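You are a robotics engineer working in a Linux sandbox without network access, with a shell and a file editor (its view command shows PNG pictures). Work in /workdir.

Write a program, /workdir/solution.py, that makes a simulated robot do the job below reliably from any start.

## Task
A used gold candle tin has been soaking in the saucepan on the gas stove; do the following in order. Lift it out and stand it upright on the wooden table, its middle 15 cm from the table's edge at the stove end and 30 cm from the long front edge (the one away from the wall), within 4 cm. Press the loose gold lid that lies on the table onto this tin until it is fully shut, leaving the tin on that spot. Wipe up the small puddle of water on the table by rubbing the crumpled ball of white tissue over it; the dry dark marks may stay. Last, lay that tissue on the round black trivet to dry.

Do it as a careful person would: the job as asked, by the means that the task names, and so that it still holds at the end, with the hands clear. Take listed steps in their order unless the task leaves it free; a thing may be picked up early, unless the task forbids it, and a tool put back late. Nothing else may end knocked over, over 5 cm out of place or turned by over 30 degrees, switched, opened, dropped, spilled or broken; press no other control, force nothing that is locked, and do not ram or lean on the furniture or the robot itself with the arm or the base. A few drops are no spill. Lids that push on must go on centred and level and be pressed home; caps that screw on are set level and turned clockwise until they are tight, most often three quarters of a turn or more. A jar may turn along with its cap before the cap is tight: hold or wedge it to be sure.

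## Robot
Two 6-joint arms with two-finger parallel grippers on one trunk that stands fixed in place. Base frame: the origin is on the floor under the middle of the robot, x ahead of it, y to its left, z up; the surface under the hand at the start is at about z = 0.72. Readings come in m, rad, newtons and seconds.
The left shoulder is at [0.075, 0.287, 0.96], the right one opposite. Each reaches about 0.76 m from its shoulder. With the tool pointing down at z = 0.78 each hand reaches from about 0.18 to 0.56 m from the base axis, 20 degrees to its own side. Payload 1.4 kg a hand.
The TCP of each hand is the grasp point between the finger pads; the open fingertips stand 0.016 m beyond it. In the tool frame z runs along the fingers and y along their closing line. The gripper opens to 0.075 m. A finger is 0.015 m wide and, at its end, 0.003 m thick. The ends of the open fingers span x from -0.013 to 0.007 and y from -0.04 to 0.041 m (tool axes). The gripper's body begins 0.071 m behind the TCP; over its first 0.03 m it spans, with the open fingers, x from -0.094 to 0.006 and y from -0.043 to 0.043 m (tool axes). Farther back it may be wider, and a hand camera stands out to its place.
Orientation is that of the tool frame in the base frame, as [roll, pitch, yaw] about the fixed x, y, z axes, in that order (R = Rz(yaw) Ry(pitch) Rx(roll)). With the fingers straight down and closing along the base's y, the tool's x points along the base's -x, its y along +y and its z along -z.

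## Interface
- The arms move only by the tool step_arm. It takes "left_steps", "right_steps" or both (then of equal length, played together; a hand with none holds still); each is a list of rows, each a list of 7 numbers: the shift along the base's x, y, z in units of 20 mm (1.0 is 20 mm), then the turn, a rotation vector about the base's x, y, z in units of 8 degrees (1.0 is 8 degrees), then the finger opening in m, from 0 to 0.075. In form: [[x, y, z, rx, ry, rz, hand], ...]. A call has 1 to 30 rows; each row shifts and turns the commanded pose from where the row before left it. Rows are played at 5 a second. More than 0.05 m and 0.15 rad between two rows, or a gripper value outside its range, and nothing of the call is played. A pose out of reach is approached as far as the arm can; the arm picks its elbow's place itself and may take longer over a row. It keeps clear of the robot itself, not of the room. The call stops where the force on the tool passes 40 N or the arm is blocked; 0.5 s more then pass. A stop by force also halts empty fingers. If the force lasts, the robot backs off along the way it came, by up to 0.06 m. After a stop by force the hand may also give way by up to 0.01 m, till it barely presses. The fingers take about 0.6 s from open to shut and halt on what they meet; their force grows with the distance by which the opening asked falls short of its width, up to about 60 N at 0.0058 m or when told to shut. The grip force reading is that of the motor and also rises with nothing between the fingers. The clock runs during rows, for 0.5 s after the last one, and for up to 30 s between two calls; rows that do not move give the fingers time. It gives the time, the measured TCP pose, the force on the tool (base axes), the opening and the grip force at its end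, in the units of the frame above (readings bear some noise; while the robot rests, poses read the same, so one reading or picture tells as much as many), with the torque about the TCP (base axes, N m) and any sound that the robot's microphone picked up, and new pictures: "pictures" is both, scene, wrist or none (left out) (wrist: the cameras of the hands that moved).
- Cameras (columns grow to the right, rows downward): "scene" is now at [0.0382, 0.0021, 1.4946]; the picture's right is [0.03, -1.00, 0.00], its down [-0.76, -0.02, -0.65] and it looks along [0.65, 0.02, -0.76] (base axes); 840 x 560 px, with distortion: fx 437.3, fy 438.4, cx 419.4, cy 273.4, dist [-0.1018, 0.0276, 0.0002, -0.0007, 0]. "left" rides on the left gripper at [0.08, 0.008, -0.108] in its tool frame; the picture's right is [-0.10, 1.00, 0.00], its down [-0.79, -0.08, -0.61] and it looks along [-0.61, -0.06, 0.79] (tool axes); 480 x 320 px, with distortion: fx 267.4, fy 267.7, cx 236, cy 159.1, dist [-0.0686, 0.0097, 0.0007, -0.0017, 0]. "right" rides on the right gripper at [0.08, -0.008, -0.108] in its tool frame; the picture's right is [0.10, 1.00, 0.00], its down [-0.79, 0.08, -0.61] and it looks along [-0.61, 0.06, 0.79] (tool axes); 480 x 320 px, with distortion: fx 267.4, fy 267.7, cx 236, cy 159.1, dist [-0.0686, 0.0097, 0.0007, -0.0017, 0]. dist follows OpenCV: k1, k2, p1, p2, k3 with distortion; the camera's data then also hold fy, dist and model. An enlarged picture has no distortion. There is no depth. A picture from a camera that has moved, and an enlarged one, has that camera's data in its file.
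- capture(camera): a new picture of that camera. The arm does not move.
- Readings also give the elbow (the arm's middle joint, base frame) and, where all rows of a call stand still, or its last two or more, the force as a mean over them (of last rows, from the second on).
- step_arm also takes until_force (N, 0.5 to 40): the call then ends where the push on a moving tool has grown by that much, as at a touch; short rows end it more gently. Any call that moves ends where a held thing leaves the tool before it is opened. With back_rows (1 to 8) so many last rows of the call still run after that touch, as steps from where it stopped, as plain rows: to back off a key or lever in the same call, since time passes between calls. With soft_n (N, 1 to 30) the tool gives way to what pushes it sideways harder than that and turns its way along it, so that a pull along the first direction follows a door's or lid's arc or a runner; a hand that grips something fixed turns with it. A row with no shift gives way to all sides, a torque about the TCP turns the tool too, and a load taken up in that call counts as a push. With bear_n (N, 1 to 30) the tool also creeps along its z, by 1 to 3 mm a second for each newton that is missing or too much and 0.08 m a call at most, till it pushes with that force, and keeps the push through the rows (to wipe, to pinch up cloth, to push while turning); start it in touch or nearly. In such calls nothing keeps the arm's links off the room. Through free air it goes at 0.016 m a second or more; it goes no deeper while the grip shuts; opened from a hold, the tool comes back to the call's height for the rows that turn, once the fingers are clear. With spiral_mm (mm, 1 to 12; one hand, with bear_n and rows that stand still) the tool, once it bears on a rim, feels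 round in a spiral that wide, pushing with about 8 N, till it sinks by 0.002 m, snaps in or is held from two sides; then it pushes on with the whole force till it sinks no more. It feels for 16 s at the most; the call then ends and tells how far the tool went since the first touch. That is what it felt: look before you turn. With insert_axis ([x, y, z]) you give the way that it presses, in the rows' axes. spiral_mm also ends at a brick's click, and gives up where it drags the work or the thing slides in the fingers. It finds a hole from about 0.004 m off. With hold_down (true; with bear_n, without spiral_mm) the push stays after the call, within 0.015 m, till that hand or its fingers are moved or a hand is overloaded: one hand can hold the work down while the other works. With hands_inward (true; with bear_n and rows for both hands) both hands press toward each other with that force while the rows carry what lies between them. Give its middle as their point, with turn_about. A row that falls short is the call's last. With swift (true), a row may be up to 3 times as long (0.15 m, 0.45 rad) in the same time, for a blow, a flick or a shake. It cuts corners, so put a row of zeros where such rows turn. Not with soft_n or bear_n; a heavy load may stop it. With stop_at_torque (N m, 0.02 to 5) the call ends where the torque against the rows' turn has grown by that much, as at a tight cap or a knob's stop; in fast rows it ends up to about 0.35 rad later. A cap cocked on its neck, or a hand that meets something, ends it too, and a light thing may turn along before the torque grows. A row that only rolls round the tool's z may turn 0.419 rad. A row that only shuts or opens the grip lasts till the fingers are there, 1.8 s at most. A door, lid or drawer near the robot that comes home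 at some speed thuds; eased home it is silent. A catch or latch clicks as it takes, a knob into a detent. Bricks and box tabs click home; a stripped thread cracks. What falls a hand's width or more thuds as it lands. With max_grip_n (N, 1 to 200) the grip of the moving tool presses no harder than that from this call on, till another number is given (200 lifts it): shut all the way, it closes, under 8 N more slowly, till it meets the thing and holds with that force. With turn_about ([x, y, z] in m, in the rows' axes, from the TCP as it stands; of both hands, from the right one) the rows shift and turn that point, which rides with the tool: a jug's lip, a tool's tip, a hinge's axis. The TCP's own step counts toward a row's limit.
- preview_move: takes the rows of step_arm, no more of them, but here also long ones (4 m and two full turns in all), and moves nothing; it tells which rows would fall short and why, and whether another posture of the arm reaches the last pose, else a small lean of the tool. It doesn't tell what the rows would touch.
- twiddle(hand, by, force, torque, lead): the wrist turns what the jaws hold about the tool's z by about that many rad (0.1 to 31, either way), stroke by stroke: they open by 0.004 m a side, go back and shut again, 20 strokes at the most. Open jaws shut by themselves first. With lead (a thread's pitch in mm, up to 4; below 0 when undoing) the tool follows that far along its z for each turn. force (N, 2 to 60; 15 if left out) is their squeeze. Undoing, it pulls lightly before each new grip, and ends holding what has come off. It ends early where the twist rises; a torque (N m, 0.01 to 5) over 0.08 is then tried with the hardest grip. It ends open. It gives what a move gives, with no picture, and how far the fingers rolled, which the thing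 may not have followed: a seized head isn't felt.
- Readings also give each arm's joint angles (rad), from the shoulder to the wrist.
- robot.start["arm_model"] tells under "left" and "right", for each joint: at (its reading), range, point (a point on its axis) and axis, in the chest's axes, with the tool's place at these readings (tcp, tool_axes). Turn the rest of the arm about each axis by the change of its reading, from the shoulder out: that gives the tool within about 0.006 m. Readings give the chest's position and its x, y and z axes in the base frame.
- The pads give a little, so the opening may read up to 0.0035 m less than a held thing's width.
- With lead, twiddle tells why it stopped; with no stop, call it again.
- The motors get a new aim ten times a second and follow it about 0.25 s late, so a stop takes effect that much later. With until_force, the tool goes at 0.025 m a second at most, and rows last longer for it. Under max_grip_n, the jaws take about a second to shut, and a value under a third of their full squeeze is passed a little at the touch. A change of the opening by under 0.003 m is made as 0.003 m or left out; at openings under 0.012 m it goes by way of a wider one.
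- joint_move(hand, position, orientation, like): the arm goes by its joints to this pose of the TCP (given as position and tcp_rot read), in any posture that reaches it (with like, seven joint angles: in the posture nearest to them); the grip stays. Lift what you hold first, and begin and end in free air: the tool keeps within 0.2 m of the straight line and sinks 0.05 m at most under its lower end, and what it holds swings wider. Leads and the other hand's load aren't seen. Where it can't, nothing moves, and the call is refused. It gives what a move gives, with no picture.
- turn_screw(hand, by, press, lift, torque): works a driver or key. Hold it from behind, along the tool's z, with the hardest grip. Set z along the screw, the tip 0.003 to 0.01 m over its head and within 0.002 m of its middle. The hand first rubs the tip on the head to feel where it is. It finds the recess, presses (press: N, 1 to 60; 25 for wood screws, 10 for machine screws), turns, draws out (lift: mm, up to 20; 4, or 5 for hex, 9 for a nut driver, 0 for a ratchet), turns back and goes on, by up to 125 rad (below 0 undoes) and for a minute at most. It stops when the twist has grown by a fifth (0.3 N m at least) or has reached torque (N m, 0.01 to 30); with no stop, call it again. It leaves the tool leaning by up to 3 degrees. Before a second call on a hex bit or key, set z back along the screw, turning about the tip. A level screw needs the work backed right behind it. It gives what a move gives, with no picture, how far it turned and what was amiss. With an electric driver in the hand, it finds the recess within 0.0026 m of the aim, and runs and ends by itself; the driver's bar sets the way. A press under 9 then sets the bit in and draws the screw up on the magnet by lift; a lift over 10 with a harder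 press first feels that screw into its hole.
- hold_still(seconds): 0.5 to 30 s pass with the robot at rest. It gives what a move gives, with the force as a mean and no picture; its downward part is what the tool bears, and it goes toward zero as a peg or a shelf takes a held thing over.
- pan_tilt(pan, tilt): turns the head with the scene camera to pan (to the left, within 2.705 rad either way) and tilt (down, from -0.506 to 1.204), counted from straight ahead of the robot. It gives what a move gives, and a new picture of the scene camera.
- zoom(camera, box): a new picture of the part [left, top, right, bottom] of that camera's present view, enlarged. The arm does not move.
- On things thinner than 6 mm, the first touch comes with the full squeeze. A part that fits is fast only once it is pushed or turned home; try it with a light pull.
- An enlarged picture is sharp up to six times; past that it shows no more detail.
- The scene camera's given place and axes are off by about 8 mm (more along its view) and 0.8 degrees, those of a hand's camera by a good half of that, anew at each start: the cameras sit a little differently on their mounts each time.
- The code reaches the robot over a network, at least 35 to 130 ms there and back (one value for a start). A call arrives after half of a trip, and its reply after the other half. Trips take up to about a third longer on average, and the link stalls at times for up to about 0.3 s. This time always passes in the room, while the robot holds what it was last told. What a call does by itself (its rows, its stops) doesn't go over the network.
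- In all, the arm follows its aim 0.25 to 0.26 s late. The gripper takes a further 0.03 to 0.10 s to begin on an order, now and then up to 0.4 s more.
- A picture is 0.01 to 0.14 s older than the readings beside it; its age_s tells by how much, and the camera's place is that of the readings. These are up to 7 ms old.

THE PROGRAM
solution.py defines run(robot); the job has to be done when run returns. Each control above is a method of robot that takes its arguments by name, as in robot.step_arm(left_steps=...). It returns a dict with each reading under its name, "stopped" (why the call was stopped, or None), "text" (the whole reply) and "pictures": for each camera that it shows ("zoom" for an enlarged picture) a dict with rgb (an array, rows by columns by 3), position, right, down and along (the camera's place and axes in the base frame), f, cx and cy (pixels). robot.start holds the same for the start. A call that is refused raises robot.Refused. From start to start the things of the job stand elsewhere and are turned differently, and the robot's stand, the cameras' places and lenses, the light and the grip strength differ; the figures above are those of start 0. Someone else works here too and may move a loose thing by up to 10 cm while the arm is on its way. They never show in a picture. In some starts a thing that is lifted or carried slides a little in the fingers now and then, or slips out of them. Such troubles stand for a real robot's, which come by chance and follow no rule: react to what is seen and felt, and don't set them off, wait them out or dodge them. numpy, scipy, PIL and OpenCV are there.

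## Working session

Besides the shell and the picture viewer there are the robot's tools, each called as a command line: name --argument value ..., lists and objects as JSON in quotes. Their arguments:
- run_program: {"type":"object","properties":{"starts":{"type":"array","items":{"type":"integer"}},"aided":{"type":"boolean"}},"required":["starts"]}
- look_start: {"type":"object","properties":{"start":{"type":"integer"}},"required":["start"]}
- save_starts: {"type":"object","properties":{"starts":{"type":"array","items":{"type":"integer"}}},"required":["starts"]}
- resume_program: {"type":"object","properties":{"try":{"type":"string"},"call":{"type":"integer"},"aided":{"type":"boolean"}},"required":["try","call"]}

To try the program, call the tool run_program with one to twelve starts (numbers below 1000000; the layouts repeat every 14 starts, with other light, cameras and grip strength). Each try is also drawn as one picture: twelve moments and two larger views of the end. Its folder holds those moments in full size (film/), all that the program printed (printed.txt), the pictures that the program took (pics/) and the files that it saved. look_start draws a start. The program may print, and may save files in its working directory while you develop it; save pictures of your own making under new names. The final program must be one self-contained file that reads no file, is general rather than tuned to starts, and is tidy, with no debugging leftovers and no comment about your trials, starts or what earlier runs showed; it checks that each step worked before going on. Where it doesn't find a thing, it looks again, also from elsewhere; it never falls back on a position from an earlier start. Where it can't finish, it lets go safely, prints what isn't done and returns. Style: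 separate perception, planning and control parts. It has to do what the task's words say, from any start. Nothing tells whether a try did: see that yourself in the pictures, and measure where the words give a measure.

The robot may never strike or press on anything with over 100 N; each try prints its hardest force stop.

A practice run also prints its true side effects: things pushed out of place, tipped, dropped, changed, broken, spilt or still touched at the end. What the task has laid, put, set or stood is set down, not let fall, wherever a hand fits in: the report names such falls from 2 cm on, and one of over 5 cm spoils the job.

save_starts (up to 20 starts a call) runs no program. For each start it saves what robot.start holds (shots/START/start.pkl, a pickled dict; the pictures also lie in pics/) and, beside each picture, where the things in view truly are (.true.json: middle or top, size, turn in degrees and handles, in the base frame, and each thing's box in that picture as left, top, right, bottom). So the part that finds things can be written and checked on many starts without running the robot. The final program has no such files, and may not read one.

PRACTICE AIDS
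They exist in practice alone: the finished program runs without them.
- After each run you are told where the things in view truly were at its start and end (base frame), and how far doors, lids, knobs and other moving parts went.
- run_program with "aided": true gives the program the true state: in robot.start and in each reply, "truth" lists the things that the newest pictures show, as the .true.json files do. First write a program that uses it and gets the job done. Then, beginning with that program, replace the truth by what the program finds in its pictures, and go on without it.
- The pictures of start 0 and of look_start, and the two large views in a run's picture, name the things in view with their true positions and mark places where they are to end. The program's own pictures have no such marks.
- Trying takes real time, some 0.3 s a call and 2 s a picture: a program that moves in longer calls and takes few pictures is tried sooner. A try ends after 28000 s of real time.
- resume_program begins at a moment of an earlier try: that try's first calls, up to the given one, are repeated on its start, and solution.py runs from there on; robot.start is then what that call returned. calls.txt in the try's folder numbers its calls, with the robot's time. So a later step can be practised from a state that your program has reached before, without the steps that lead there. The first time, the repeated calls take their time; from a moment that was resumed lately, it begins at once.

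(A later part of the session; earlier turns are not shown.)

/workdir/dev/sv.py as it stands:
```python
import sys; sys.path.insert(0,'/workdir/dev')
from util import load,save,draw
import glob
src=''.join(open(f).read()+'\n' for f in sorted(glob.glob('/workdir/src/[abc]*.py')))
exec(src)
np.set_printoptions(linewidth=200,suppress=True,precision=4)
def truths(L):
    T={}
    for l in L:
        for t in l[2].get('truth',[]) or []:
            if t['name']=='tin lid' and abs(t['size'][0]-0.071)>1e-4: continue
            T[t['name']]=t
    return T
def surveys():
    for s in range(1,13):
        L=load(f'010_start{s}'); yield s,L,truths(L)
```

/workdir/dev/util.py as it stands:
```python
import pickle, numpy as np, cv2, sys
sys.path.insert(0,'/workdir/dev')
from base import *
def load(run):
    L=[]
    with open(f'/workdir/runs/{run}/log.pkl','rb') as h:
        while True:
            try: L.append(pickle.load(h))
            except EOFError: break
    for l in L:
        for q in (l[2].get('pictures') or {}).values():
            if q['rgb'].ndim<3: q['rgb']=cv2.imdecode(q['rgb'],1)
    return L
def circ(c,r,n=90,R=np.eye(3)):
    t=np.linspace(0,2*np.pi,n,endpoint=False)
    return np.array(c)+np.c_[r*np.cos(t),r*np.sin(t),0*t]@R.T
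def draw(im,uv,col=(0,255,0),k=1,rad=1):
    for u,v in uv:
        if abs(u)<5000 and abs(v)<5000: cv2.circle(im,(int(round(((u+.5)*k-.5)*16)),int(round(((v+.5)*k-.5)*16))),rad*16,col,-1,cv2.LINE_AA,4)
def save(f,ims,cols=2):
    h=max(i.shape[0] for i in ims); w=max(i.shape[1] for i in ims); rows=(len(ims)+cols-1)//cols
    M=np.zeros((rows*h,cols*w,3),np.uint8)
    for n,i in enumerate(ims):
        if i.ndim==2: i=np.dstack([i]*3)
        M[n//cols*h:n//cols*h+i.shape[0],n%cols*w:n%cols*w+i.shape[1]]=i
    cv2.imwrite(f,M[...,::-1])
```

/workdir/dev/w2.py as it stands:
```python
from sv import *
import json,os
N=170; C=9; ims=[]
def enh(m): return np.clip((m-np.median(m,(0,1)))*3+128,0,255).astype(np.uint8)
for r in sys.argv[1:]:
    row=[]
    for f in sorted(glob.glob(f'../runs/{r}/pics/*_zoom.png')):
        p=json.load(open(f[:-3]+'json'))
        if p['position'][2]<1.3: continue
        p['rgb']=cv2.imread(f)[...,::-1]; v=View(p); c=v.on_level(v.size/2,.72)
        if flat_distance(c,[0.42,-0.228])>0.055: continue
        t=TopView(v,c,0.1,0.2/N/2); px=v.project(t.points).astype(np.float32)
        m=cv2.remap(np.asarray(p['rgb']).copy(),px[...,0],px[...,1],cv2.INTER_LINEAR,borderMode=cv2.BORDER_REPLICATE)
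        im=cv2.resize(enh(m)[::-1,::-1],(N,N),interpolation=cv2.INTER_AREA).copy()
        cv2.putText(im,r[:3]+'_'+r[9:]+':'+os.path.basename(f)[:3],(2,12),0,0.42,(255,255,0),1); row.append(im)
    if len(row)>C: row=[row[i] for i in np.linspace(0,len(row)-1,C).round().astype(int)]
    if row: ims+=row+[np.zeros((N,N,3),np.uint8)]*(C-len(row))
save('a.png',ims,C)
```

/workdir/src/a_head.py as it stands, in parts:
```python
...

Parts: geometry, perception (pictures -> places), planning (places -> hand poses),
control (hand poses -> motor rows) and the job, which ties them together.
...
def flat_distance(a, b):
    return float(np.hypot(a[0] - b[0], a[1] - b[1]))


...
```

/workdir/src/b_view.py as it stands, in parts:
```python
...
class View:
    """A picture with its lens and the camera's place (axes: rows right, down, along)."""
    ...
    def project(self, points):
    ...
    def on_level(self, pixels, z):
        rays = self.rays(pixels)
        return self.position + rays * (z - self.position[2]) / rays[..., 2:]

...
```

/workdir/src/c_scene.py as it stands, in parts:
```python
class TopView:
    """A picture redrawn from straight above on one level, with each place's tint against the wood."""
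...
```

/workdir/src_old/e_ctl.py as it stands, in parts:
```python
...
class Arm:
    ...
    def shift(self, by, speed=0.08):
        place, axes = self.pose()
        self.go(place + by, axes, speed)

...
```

View /workdir/dev/m0.png

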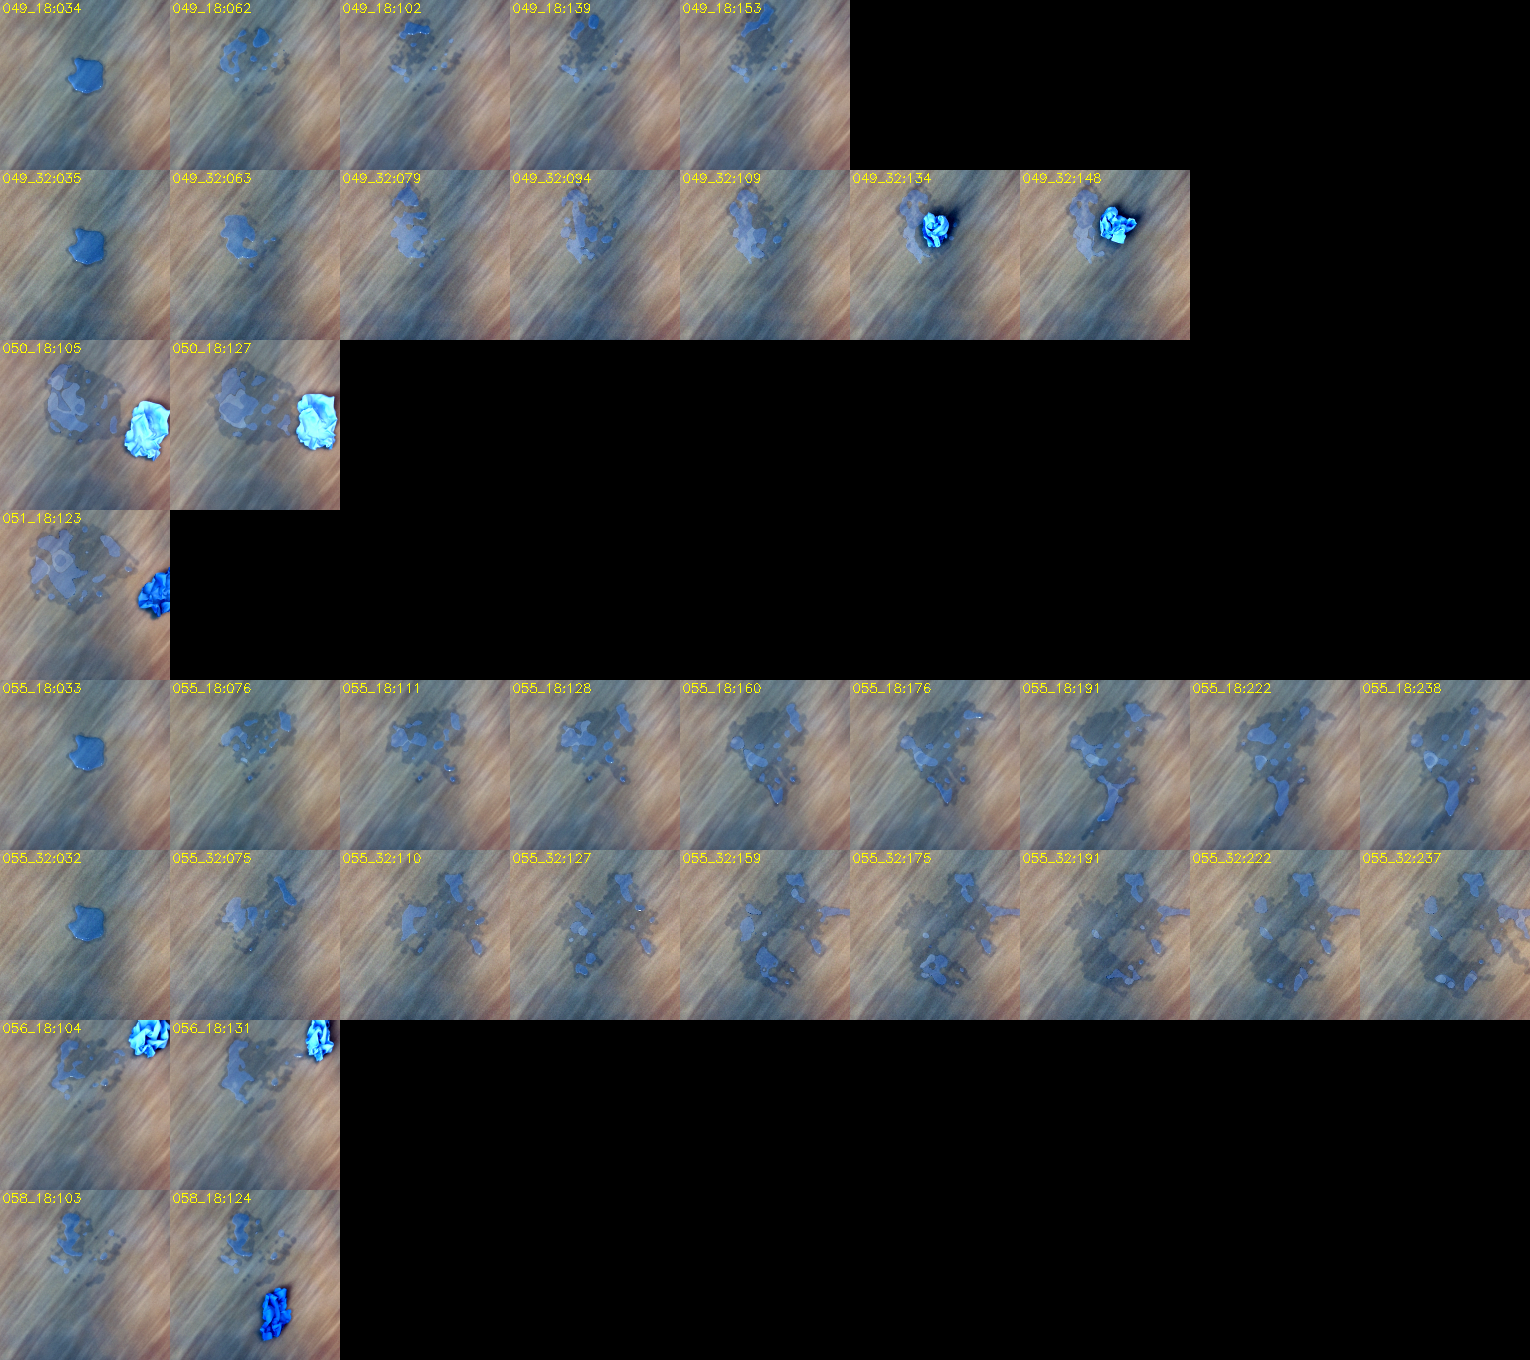

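View /workdir/dev/m1.png

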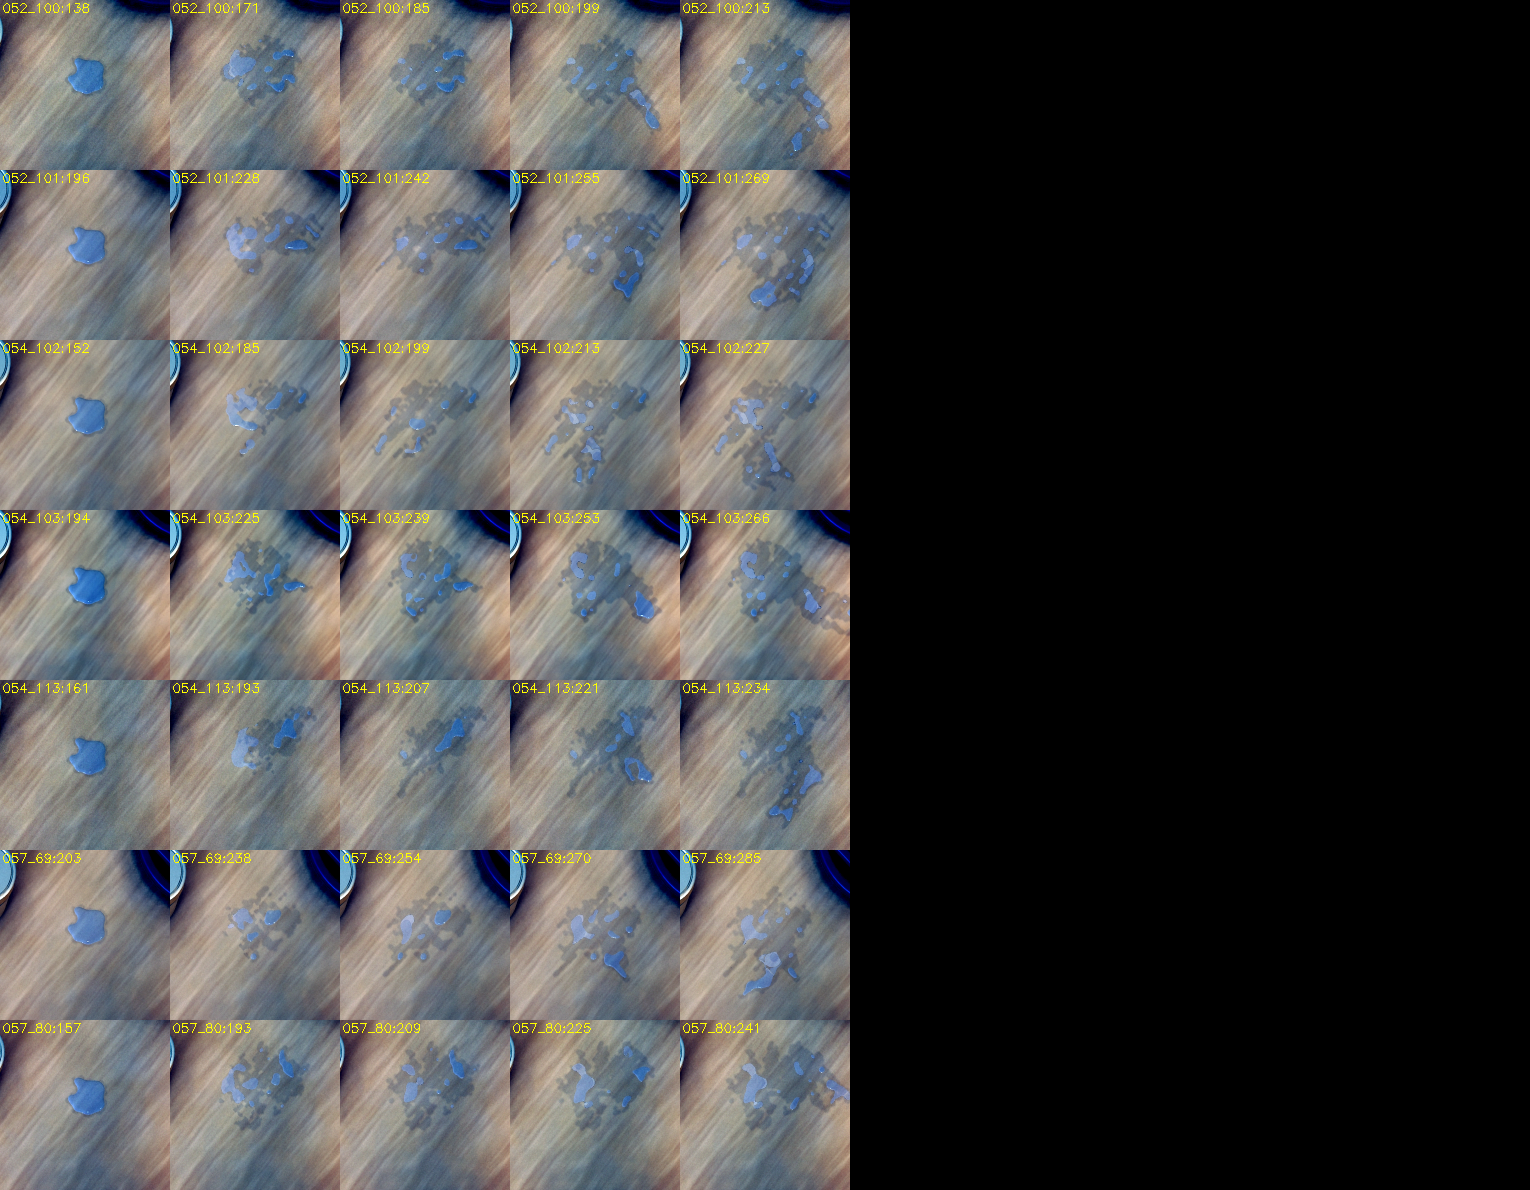

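```bash
cd /workdir/dev; cat > w3.py <<'E'
from sv import *
import json,os,pickle
N=400; out={}
for d in sorted(glob.glob('../runs/0[345]*')):
    r=os.path.basename(d); P=[]
    for f in sorted(glob.glob(f'{d}/pics/*_zoom.png')):
        p=json.load(open(f[:-3]+'json'))
        if p['position'][2]<1.3 or p['f']>3200: continue
        p['rgb']=cv2.imread(f)[...,::-1]; v=View(p); c=v.on_level(v.size/2,.72)
        if flat_distance(c,[0.42,-0.228])>0.05: continue
        if P and (flat_distance(c,P[0][0])>0.003): continue
        t=TopView(v,P[0][0] if P else c,0.1,0.2/N); px=v.project(t.points).astype(np.float32)
        m=cv2.remap(np.asarray(p['rgb']).copy(),px[...,0],px[...,1],cv2.INTER_LINEAR,borderMode=cv2.BORDER_REPLICATE)[::-1,::-1]
        P.append((c,m.copy()))
    if len(P)>2: out[r]=P
pickle.dump(out,open('/tmp/films.pkl','wb')); print(len(out),[(k,len(v)) for k,v in out.items()][:80])
E
python3 w3.py
cat > w4.py <<'E'
from sv import *
import pickle
D=pickle.load(open('/tmp/films.pkl','rb')); L=K=M=0; H=[]
for r,P in D.items():
    def t(m):
        l=np.log(cv2.GaussianBlur(m.astype(np.float32),(0,0),1)+1); return l-np.median(l,(0,1))
    a=t(P[0][1]); pud=(a[...,2]-a[...,0]>0.2); lab,n=ndimage.label(pud); 
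    if n==0: continue
    sub=lab[150:250,150:250]; 
    if not sub.any(): continue
    pud=lab==np.bincount(sub[sub>0]).argmax()
    if not 3500<pud.sum()<7000: continue
    c=np.array(ndimage.center_of_mass(pud)); big=ndimage.binary_dilation(pud,iterations=10)
    w=(~big).astype(np.float32); base=a.copy(); base[big]=(cv2.GaussianBlur(a*w[...,None],(0,0),25)/cv2.GaussianBlur(w,(0,0),25)[...,None])[big]
    for _,m in P[1:]:
        d=t(m)-base; d=ndimage.shift(d,(200-c[0],200-c[1],0),order=0); blue=d[...,2]-d[...,0]
        wet=ndimage.binary_erosion((blue>0.17)&(blue<0.6),iterations=2); H.append(np.c_[d[...,0][wet],blue[wet]])
        L=L+(wet&(d[...,0]>-0.02)); K=K+(wet&(d[...,0]<-0.05)); M=M+ndimage.binary_opening((blue<0.12)&(d[...,0]<-0.04),iterations=2)
H=np.vstack(H); h=np.histogram2d(H[:,1],H[:,0],100,[[0.1,0.6],[-0.3,0.15]])[0]
def show(x): return cv2.resize(cv2.applyColorMap((255*np.sqrt(x/x.max())).astype(np.uint8),cv2.COLORMAP_JET)[...,::-1],(400,400)).copy()
ims=[show(x) for x in (L,K,M)]
for im in ims: cv2.circle(im,(200,200),41,(255,255,255),1)
save('a.png',ims+[show(h)],4)
E
python3 w4.py
```

```text
20 [('041_start54', 6), ('041_start56', 6), ('048_start79', 6), ('049_start18', 5), ('049_start32', 7), ('052_start100', 5), ('052_start101', 5), ('054_start102', 5), ('054_start103', 5), ('054_start113', 5), ('055_start18', 12), ('055_start32', 12), ('057_start69', 5), ('057_start80', 5), ('059_start104', 5), ('059_start105', 5), ('059_start106', 5), ('059_start107', 5), ('059_start108', 5), ('059_start109', 5)]
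```

View /workdir/dev/a.png

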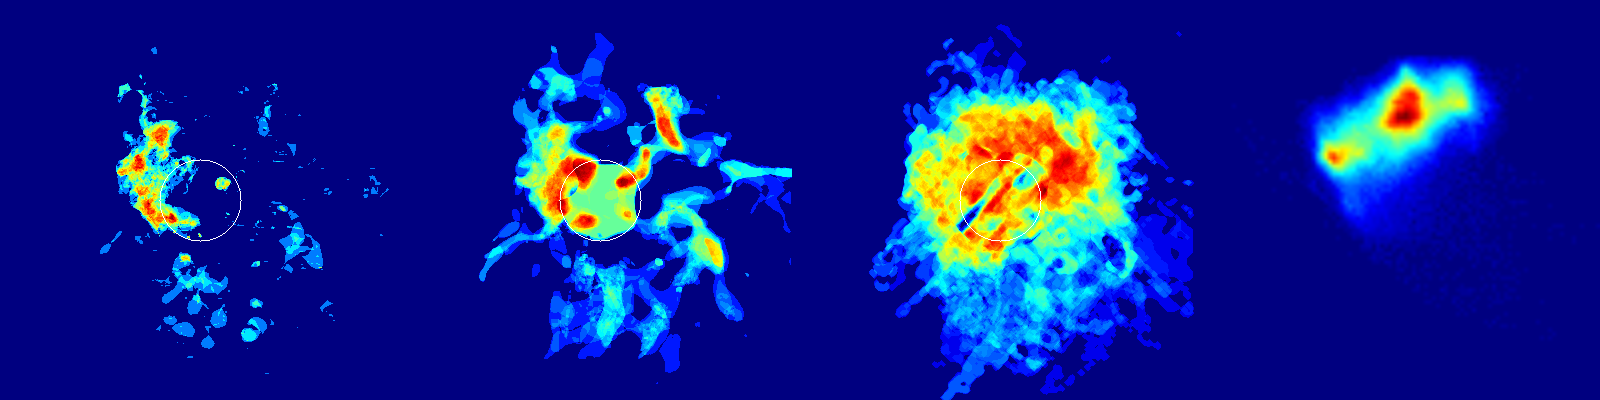

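```bash
cd /workdir/dev; grep -l hold_still *.py; cat j1.py | cut -c1-220; for r in 012 013 014 015 016 017 018 019 020 021 022 025 026 027 029 030 031 032 033 034 035 036 037 038; do for d in ../runs/${r}_*; do echo $(basename $d) calls=$(wc -l < $d/calls.txt) hold=$(grep -c hold_still $d/calls.txt) $(grep -i film $d/printed.txt | awk '{printf "%s %s|", $(NF-1),$NF}' | cut -c1-130); done; done
```

```text
e11.py
j4.py
j5.py
j6.py
j7.py
k7.py
def note(*a):
    print(_b.n,'t=%.0f'%_job.link.readings['time'],*a,file=open('notes.txt','a'))
    if a[0] in('end',): print(_b.n,*a)
STOP_AFTER_LID=False
def tissue_truth(hand,aim):
    if _b.truth.get('crumpled tissue'):
        hand.look(); t=_b.truth['crumpled tissue']; F=turn(UP*hand.kinematics.bearing(aim)); note('    tissue-tcp',((t['centre']-hand.pose()[0])@F*1e3).round(),'-aim',((t['centre']-aim)@F*1e3).round(),'open',t['lies_open
def probe(hand,held,rim,F,tag):
    l=held.in_base(*hand.pose()); est=(l.centre-l.normal*LID_HEIGHT-rim.centre)@(align(UP,rim.normal)@F)*1e3
    if 'used tin' in _b.truth:
        if tag=='hover': hand.look(np.r_[rim.points(12),l.points(12)],0.15)
        a,t=_b.truth['tin lid'],_b.truth['used tin']
        note('   ',tag,'est',est.round(1),'true',((np.array(a['centre'])-t['centre']-UP*0.033)@F*1e3).round(1),'tilt',a['tilt'],t['tilt'],'tin',t['centre'][:2],'lean',np.degrees(angle_between(l.normal,rim.normal)).round(
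    else: note('   ',tag,'est',est.round(1))
_s=Hand.sight
def _sight(self,kind,ring,doubt,lean,least,view=None):
    f=_s(self,kind,ring,doubt,lean,0,view)
    if view is None or f.support<least: note('  sight',kind.name,f.centre,np.degrees(f.normal[:2]).round(1),'sup',round(f.support,2),'moved',((f.centre-ring.centre)*1e3).round(1),'tool',(f.in_tool(*self.pose()).centre*1e
    if f.support<least: raise Setback(f"the {kind.name} is not where the {self.side} hand expects it")
    return f
Hand.sight=_sight
_c=Arm.calibrate_camera
def _cal(self):
    o=self.camera_place; r=_c(self); note('calib',self.side,r,((self.camera_place-o)*1e3).round(1)); return r
Arm.calibrate_camera=_cal
def run(robot):
    global _b,_job
    _b=_Log(robot); _job=Job(_b); _job.run(); note('end',len(_job.rubbed),_job.link.sounds)
012_start0 calls=46 hold=0
013_start0 calls=145 hold=0
014_start0 calls=116 hold=0
015_start0 calls=79 hold=5
016_start0 calls=197 hold=0
017_start0 calls=57 hold=6
018_start0 calls=109 hold=8
019_start0 calls=119 hold=8
020_start0 calls=19 hold=0
021_start0 calls=201 hold=10
022_start0 calls=319 hold=21
025_start29 calls=320 hold=0
025_start32 calls=276 hold=0 of 12.5|of 17.0|of 17.0|
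026_start18 calls=75 hold=0 0 12.8|1 10.1|
026_start32 calls=62 hold=0 0 7.6|1 13.1|
027_start18 calls=75 hold=0 0 15.6|1 13.2|2 10.0|3 8.1|
027_start32 calls=80 hold=0 0 8.0|1 7.8|2 4.5|3 5.4|
029_start18 calls=96 hold=0
029_start32 calls=92 hold=4
030_start32 calls=15 hold=0
031_start18 calls=78 hold=0
031_start32 calls=65 hold=5
032_start18 calls=64 hold=3
032_start32 calls=74 hold=1
033_start32 calls=111 hold=4
034_start32 calls=111 hold=3
035_start32 calls=113 hold=3
036_start32 calls=99 hold=1
037_start32 calls=100 hold=3
038_start18 calls=134 hold=6
038_start32 calls=125 hold=5
```

```bash
cd /workdir/dev; python3 w2.py 015_start0 017_start0 018_start0 021_start0 029_start32 031_start32 032_start18 027_start32; for r in 015_start0 018_start0 029_start32 031_start32; do echo "== $r"; awk '/^def run\(robot\)/{n=NR} {l[NR]=$0} END{for(i=n+3;i<=NR;i++)print l[i]}' ../runs/$r/solution.py | grep -n "hold_still\|for " | cut -c1-230; done
```

```text
== 015_start0
3:    for wait in (0.5,15):
4:        A.go(at_height(C+0.03*H,0.79),R); A.go(at_height(C,0.737),R,0.05); shot(W,'down',False); link.call('hold_still',seconds=wait); aside('blot')
5:    for k in range(2):
7:        for a in np.arange(0,4*np.pi,np.pi/2): A.move(at_height(C+0.012*heading(a),0.737),R,0.01)
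9:    link.call('hold_still',seconds=30);link.call('hold_still',seconds=30);link.call('hold_still',seconds=30); shot(W,'waited')
== 018_start0
1:    for k in range(4):
4:        if k<2: link.call('hold_still',seconds=30)
6:            for a in np.arange(0,4*np.pi,np.pi/2): A.move(at_height(C+0.02*H+0.02*heading(a),0.742),R,0.006)
== 029_start32
15:        for z in (0.83,0.81,0.795):
16:            hand.go(at_height(P,z),ax,0.04); job.link.call('hold_still',seconds=6); colour()
17:        hand.lift(0.135); colour(); job.link.call('hold_still',seconds=5); colour()
== 031_start32
17:        for k in range(5):
18:            job.link.call('hold_still',seconds=6); peek(f'still{k}')
23:        for k in (1,2):Traceback (most recent call last):
  File "/workdir/dev/w2.py", line 18, in <module>
    save('a.png',ims,C)
    ~~~~^^^^^^^^^^^^^^^
  File "/workdir/dev/util.py", line 21, in save
    h=max(i.shape[0] for i in ims); w=max(i.shape[1] for i in ims); rows=(len(ims)+cols-1)//cols
ValueError: max() iterable argument is empty
```

View /workdir/dev/a.png

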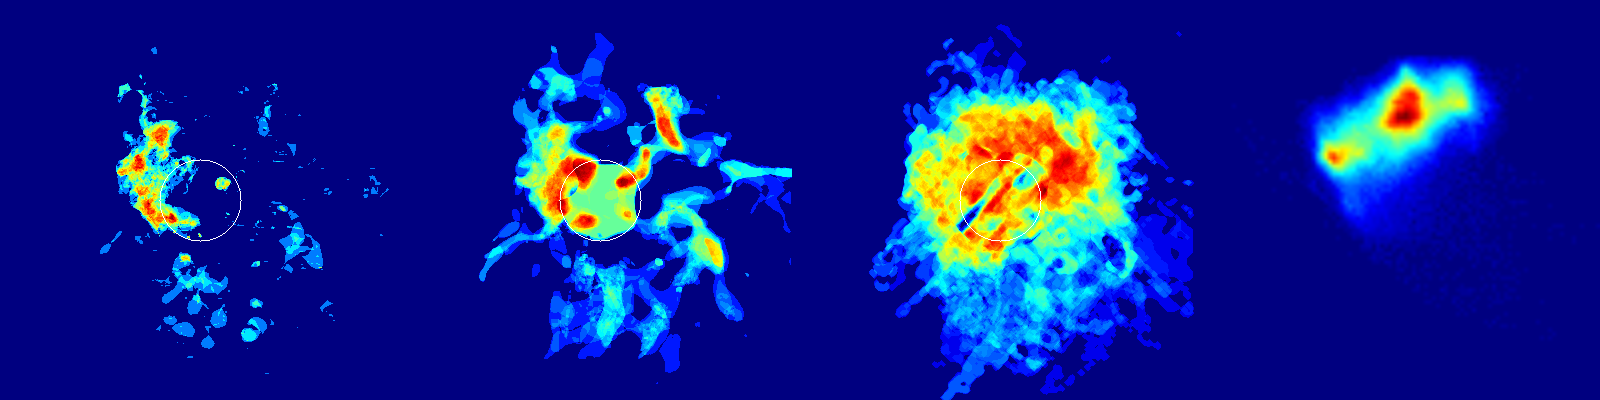

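```bash
cd /workdir/dev; cat > w5.py <<'E'
from sv import *
N=170; C=9; ims=[]
def enh(m): return np.clip((m-np.median(m,(0,1)))*3+128,0,255).astype(np.uint8)
for r in sys.argv[1:]:
    row=[]
    try: L=load(r)
    except Exception as e: print(r,e); continue
    for n,l in enumerate(L):
        if l[0]!='zoom' or l[1]['camera']!='scene': continue
        p=l[2]['pictures']['zoom']; v=View(p); c=v.on_level(v.size/2,.72)
        if flat_distance(c,[0.42,-0.228])>0.04: continue
        t=TopView(v,c,0.07,0.14/N/2); px=v.project(t.points).astype(np.float32)
        m=cv2.remap(np.asarray(p['rgb']).copy(),px[...,0],px[...,1],cv2.INTER_LINEAR,borderMode=cv2.BORDER_REPLICATE)
        im=cv2.resize(enh(m)[::-1,::-1],(N,N),interpolation=cv2.INTER_AREA).copy()
        cv2.putText(im,r[:3]+'_'+r[9:]+':'+str(n),(2,12),0,0.42,(255,255,0),1); row.append(im)
    if len(row)>C: row=[row[i] for i in np.linspace(0,len(row)-1,C).round().astype(int)]
    if row: ims+=row+[np.zeros((N,N,3),np.uint8)]*(C-len(row))
save('b.png',ims,C)
E
rm -f b.png; python3 w5.py 015_start0 017_start0 018_start0 021_start0 029_start32 031_start32 032_start18 027_start32; ls b.png
```

```text
b.png
```

View /workdir/dev/b.png

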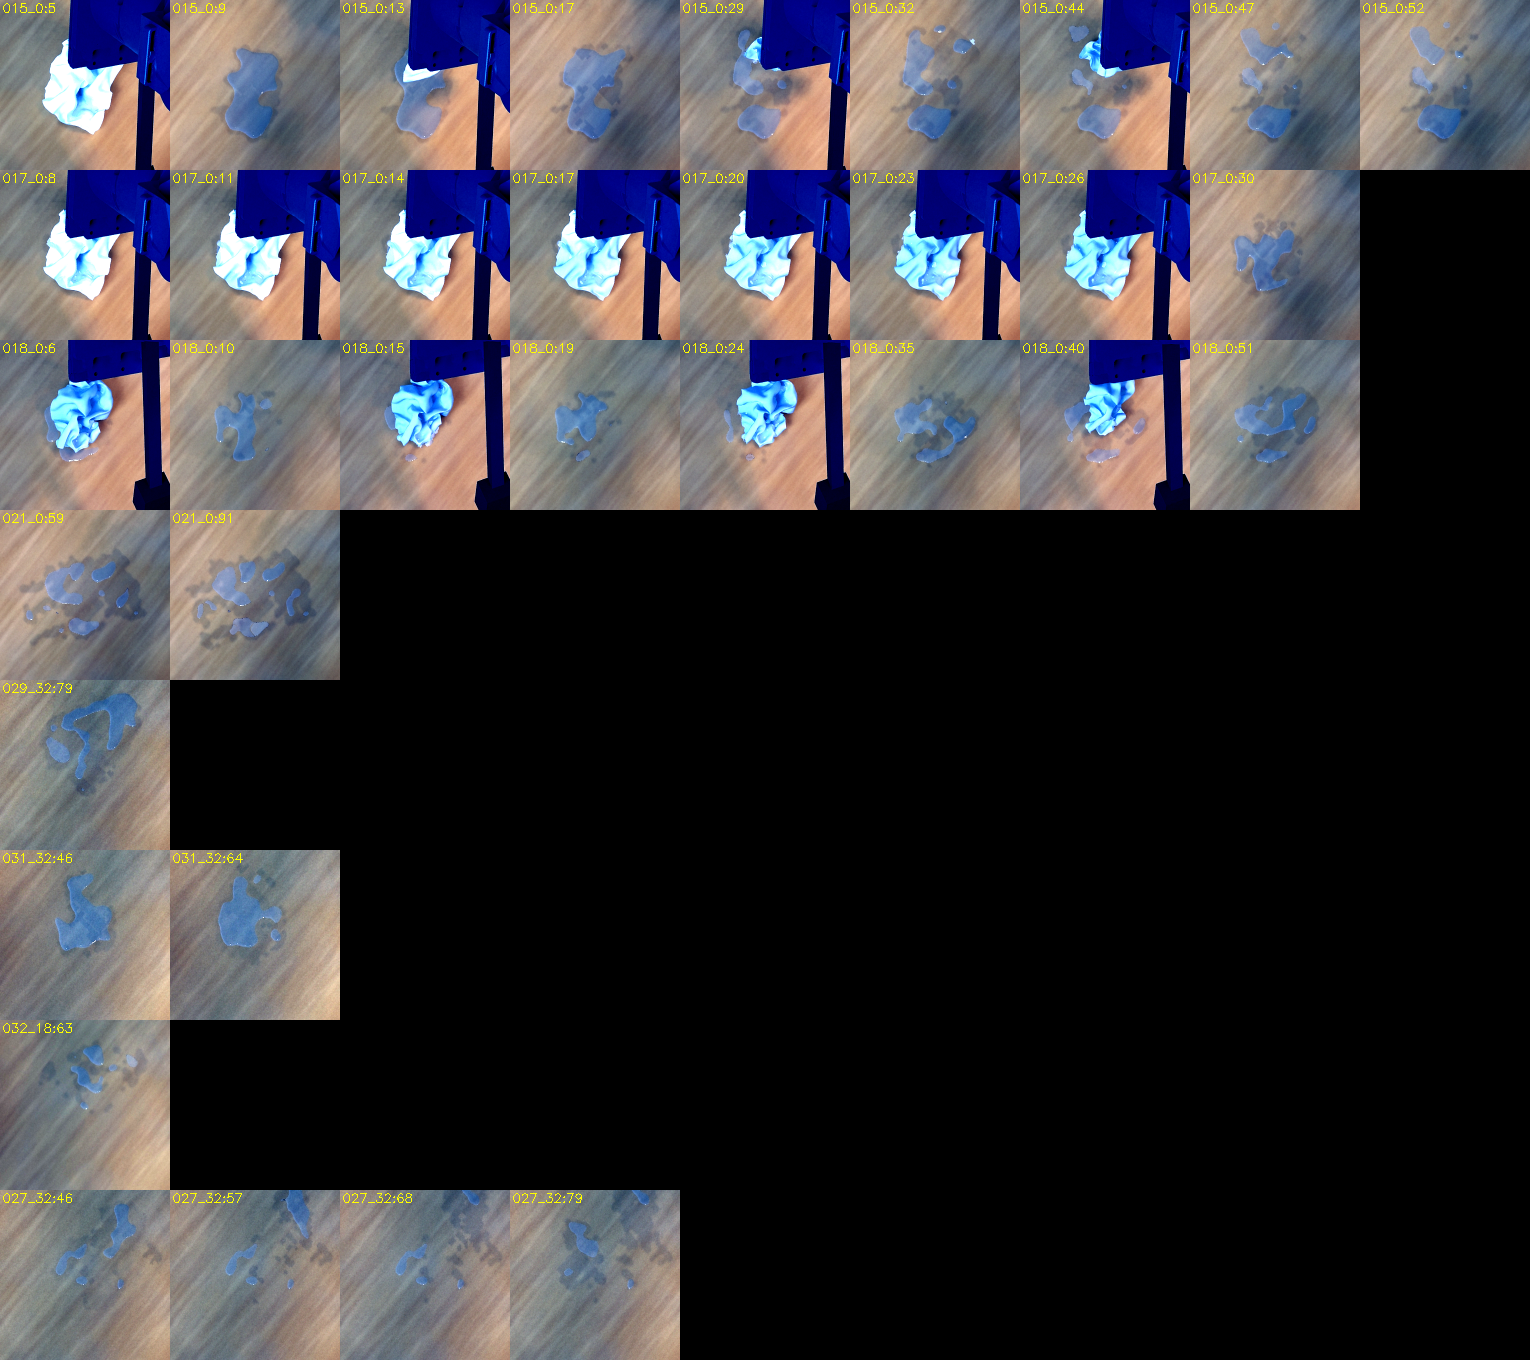

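```bash
cd /workdir/dev; for r in 029_start32 031_start32 032_start18; do echo "== $r"; awk '/^def run\(robot\)/{n=NR} {l[NR]=$0} END{for(i=n+5;i<=NR;i++)print l[i]}' ../runs/$r/solution.py | cut -c1-250; done; for r in 029_start32 031_start32 031_start18 032_start18 032_start32 033_start32 034_start32; do echo == $r; cat ../runs/$r/notes.txt | cut -c1-110 | grep -v sight | head -16; done
```

```text
== 029_start32
    hand.offset=at_height(np.array(_b.truth['crumpled tissue']['centre'])-tissue.centre,-0.006)
    tin=Ring(lo.scene.table.spot+0.056*UP,UP,0.036)
    job.pinch_tissue(tin,tissue)
    yaw=hand.kinematics.bearing(water.centre); H=heading(yaw); D=lo.scene.table.spot+[0.02,0,0]; tin=Ring(np.array([0.6,0.1,0.77]),UP,0.03)
    def film(P,tag):
        hand.cross_over(water.centre + 0.16 * heading(yaw - 1.2), tool_axes(yaw,r(12))); f=lo.film(P,tin); note('film',tag,round(f.area*1e4,1)); return f
    def colour():
        p,a=hand.pose(); hand.look(Ring(p-0.03*UP,UP,0.04).points(8)); lo.enlarge(p-0.03*UP,0.05)
    if start==32:
        P=lo.scene.pan.rim.centre+hand.offset+[0.015,-0.055,0]; ax=tool_axes(hand.kinematics.bearing(P),r(36))
        P=at_height(lo.scene.pan.rim.centre+hand.offset,0.93)+0.058*heading(hand.kinematics.bearing(P)+r(90))-0.03*heading(hand.kinematics.bearing(P))
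        hand.go(np.array([0.45,-0.15,0.95]),tool_axes(0.3,r(36)),straight=False); hand.go(hand.kinematics.within_reach(P,ax),ax,straight=False); colour()
        for z in (0.83,0.81,0.795):
            hand.go(at_height(P,z),ax,0.04); job.link.call('hold_still',seconds=6); colour()
        hand.lift(0.135); colour(); job.link.call('hold_still',seconds=5); colour()
        hand.go(at_height(D,0.93),tool_axes(0.3,r(25)),straight=False)
    else:
        job.rub(water.centre,0.017,7,tin,trivet); f=film(water.centre,'W')
        job.rub(wettest(f),0.015,3,tin,trivet); f=film(water.centre,'W')
    job.rub(D,0.03,2,tin,trivet); film(D,'D'); colour()
    if start==32:
        job.rub(water.centre,0.015,3,tin,trivet); f=film(water.centre,'W')
    else:
        job.rub(wettest(f),0.015,3,tin,trivet); f=film(water.centre,'W')
    job.trivet=trivet; job.lay_tissue(); hand.clear(); lo.trivet()
== 031_start32
    hand.offset=at_height(np.array(_b.truth['crumpled tissue']['centre'])-tissue.centre,-0.006)
    tin=Ring(np.array([0.6,0.1,0.77]),UP,0.03)
    ey=eye.kinematics.bearing(W); yaw=hand.kinematics.bearing(W); H=heading(yaw); S=heading(yaw+np.pi/2)
    eye.travel(W-0.2*heading(ey)+0.04*UP,tool_axes(ey,r(52))); eye.go(W-0.2*heading(ey)+0.028*UP,tool_axes(ey,r(52)))
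    def peek(tag):
        eye.look(Ring(W+0.01*UP,UP,0.05).points(8),0.2); note('peek',tag)
    peek('start')
    job.pinch_tissue(tin,tissue)
    def film(tag):
        hand.cross_over(W + 0.16 * heading(yaw - 1.2), tool_axes(yaw,r(12))); f=lo.film(W,tin); note('film',tag,round(f.area*1e4,1)); peek(tag); return f
    axes=tool_axes(yaw,r(12))
    if start==32:
        P=W-0.03*H+hand.offset-axes@TIP
        hand.travel(P+0.06*UP+0.035*H,axes); peek('hang'); hand.go(P+0.008*UP,axes,0.04); peek('down')
        for k in range(5):
            job.link.call('hold_still',seconds=6); peek(f'still{k}')
        f=film('soaked')
        job.rub(wettest(f),0.012,3,tin,trivet); peek('rubbed'); f=film('rub1')
    else:
        job.rub(W,0.017,7,tin,trivet); peek('rubbed'); f=film('rub0')
        for k in (1,2):
            job.rub(wettest(f),0.015,3,tin,trivet); peek('rubbed'); f=film(f'rub{k}')
== 032_start18
    hand.offset=at_height(np.array(_b.truth['crumpled tissue']['centre'])-tissue.centre,-0.006)
    tin=Ring(np.array([0.6,0.1,0.77]),UP,0.03)
    ey=eye.kinematics.bearing(W); yaw=hand.kinematics.bearing(W); H=heading(yaw); S=heading(yaw+np.pi/2)
    eye.travel(W-0.2*heading(ey)+0.04*UP,tool_axes(ey,r(52))); eye.go(W-0.2*heading(ey)+0.028*UP,tool_axes(ey,r(52)))
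    def peek(tag):
        eye.look(Ring(W+0.01*UP,UP,0.05).points(8),0.2); note('peek',tag)
    peek('start')
    job.pinch_tissue(tin,tissue)
    def film(tag):
        hand.cross_over(W + 0.16 * heading(yaw - 1.2), tool_axes(yaw,r(12))); f=lo.film(W,tin); note('film',tag,round(f.area*1e4,1)); peek(tag); return f
    axes=tool_axes(yaw,r(12))
    if start==32:
        note('gap',hand.fingers(0.0,max_grip_n=2),hand.read('grip_force'))
        job.rub(W,0.017,7,tin,trivet); peek('rubbed'); note('gap',hand.gap(),hand.read('grip_force')); f=film('rub0')
        if f.area>0:
            job.rub(wettest(f),0.015,3,tin,trivet); peek('rubbed'); f=film('rub1')
        P=W+hand.offset-0.03*H+0.03*S+0.11*UP
        hand.go(P,axes); eye.look(Ring(W+0.03*UP,UP,0.08).points(8),0.2); note('peek','hang'); note('gap',hand.fingers(0.0,max_grip_n=200),hand.read('grip_force'))
        job.link.call('hold_still',seconds=8); peek('squeezed'); film('squeezed')
    else:
        job.rub(W,0.017,7,tin,trivet); peek('rubbed')
        hand.fingers(0.02); peek('opened')
        for k in range(3):
            job.link.call('hold_still',seconds=10); peek(f'still{k}'); hand.look()
        note('gap',hand.fingers(0.0,max_grip_n=2),hand.fingers(0.0),hand.read('grip_force')); peek('shut')
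        film('after')
== 029_start32
8 t=15 plan [34.     13.7826] edge [-0.0283 -0.007  -0.    ] offset [ 0.013  -0.0004 -0.006 ]
11 t=22   tissue seen [10.8  5.4]
13 t=24   tissue seen [13.9  0. ]
23 t=40   pinched [ 0.632  -0.1583  0.7327] [ 6.7  1.2 -8.5] 0.0015
57 t=105   rub [ 47. 134.   0.] aside 0 offset [ 0.013  -0.0004 -0.0015]
58 t=105     tissue-tcp [33. -4. -7.] -aim [ 4. -2. 11.] open 0.48 z 0.7356 0.0015
62 t=123     tissue-tcp [34. -5. -9.] -aim [ 34. -19.  11.] open 0.49 z 0.7382 0.0015
65 t=127 film D 4.6
71 t=134   rub [0. 0. 0.] aside 2 offset [ 0.013  -0.0004 -0.0015]
72 t=134     tissue-tcp [ 33.  -5. -10.] -aim [ 4. -5. 15.] open 0.47 z 0.7429 0.0015
76 t=149     tissue-tcp [ 30. -10. -11.] -aim [ 20. -15.  10.] open 0.33 z 0.7388 0.0015
79 t=153 film W 16.9
82 t=157   trivet [ 0.584 -0.434  0.738] 0.91 [0.334  0.9426 0.    ] 24.0
87 t=166     tissue-tcp [ 26.  24. -53.] -aim [13.  1. 14.] open 0.23 z 0.8032 0.0303
== 031_start32
12 t=25 peek start
12 t=25 plan [34.     13.7768] edge [-0.0283 -0.0069 -0.    ] offset [ 0.013  -0.0003 -0.006 ]
15 t=31   tissue seen [11.4  4.8]
17 t=32   tissue seen [13.4  1. ]
26 t=48   pinched [ 0.6305 -0.1556  0.7327] [ 5.3  3.5 -8.5] 0.0015
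31 t=55 peek hang
33 t=58 peek down
35 t=65 peek still0
37 t=72 peek still1
39 t=78 peek still2
41 t=85 peek still3
43 t=92 peek still4
46 t=96 film soaked 16.8
47 t=96 peek soaked
56 t=109   rub [ 1.  4. -0.] aside -9 offset [ 0.013  -0.0003 -0.0026]
57 t=109     tissue-tcp [31.  1. -5.] -aim [ 5.  0. 13.] open 0.25 z 0.7345 0.0015
== 031_start18
12 t=24 peek start
12 t=24 plan [34.     15.4233] edge [-0.0275 -0.0076 -0.    ] offset [ 0.0203 -0.0153 -0.006 ]
15 t=31   tissue seen [-5.8 -0.7]
17 t=32   tissue seen [-4.2 -0.1]
26 t=48   pinched [ 0.6333 -0.164   0.733 ] [ 5.7  1.2 -8.2] 0.0008
37 t=65   rub [0. 0. 0.] aside -20 offset [ 0.0203 -0.0153 -0.0029]
38 t=65     tissue-tcp [ 32. -12.  -7.] -aim [  5. -13.  10.] open 0.5 z 0.7342 0.0008
45 t=101     tissue-tcp [ 29.  -2. -11.] -aim [17. 13. 10.] open 0.4 z 0.7383 0.0008
46 t=101 peek rubbed
49 t=106 film rub0 11.5
50 t=106 peek rub0
54 t=112   rub [26. 21. -0.] aside 0 offset [ 0.0203 -0.0153 -0.0029]
55 t=112     tissue-tcp [ 33.   2. -13.] -aim [ 7.  2. 12.] open 0.29 z 0.7422 0.0008
59 t=127     tissue-tcp [27. 13. -9.] -aim [17.  7. 12.] open 0.24 z 0.738 0.0008
60 t=127 peek rubbed
63 t=131 film rub1 15.2
== 032_start18
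12 t=26 peek start
12 t=26 plan [34.     15.4265] edge [-0.0275 -0.0076 -0.    ] offset [ 0.0204 -0.0153 -0.006 ]
15 t=32   tissue seen [-5. -1.]
17 t=34   tissue seen [-4.1 -0.4]
26 t=49   pinched [ 0.6345 -0.1634  0.7327] [ 6.7  2.4 -8.5] 0.0016
37 t=65   rub [0. 0. 0.] aside -19 offset [ 0.0204 -0.0153 -0.0021]
38 t=65     tissue-tcp [ 32. -14.  -6.] -aim [  6. -14.  11.] open 0.45 z 0.735 0.0016
45 t=102     tissue-tcp [ 24.  -7. -12.] -aim [15.  7.  9.] open 0.38 z 0.7392 0.0016
46 t=102 peek rubbed
48 t=103 peek opened
50 t=114 peek still0
53 t=125 peek still1
56 t=136 peek still2
59 t=140 gap 0.0018 0.0018 5.3
60 t=140 peek shut
63 t=144 film after 6.0
== 032_start32
12 t=26 peek start
12 t=26 plan [34.     13.7762] edge [-0.0284 -0.007  -0.    ] offset [ 0.0129 -0.0004 -0.006 ]
15 t=32   tissue seen [12.3  4. ]
17 t=34   tissue seen [14.5  1.6]
26 t=49   pinched [ 0.6277 -0.1579  0.7328] [ 2.4  1.3 -8.4] 0.0015
28 t=52 gap 0.0019 5.1
38 t=67   rub [0. 0. 0.] aside 2 offset [ 0.0129 -0.0004 -0.0026]
39 t=67     tissue-tcp [33.  1. -6.] -aim [ 6.  2. 12.] open 0.4 z 0.7345 0.0019
46 t=102     tissue-tcp [ 31.   5. -12.] -aim [21. -1. 11.] open 0.33 z 0.7396 0.0019
47 t=102 peek rubbed
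47 t=102 gap 0.0019 5.2
50 t=106 film rub0 14.2
51 t=106 peek rub0
55 t=113   rub [14. 20. -0.] aside 3 offset [ 0.0129 -0.0004 -0.0026]
56 t=113     tissue-tcp [ 33.   1. -12.] -aim [ 6.  2. 14.] open 0.28 z 0.7433 0.0019
60 t=128     tissue-tcp [ 25.  10. -10.] -aim [13.  2. 11.] open 0.27 z 0.7382 0.0019
== 033_start32
2 t=151 film begin 13.2
6 t=158     tissue-tcp [29. -3. -5.] -aim [ 3. -1. 12.] open 0.23 z 0.7342 0.0015
7 t=158 peek down0
9 t=179 peek held0
12 t=184 film dab0 10.9
13 t=184 peek dab0
17 t=190     tissue-tcp [30. -1. -6.] -aim [ 3.  0. 11.] open 0.23 z 0.734 0.0015
18 t=190 peek down1
20 t=211 peek held1
23 t=216 film dab1 9.6
24 t=216 peek dab1
28 t=223     tissue-tcp [30. -4. -6.] -aim [ 3. -4. 11.] open 0.23 z 0.7343 0.0015
29 t=223 peek down2
32 t=245 peek held2
36 t=252 film dab2 9.3
37 t=252 peek dab2
== 034_start32
2 t=152 film begin 13.2
4 t=154 peek close [ 0.4039 -0.1696  0.7599]
6 t=156 peek close [ 0.406  -0.1716  0.7479]
9 t=160 T [ 0.392 -0.177  0.826] [ 0.3777 -0.1794  0.8714]
18 t=171 gap 0.0007
27 t=185 film squeezed 13.1
28 t=185 peek squeezed
33 t=205 peek held
36 t=209 film dab 13.0
37 t=209 peek dab
```

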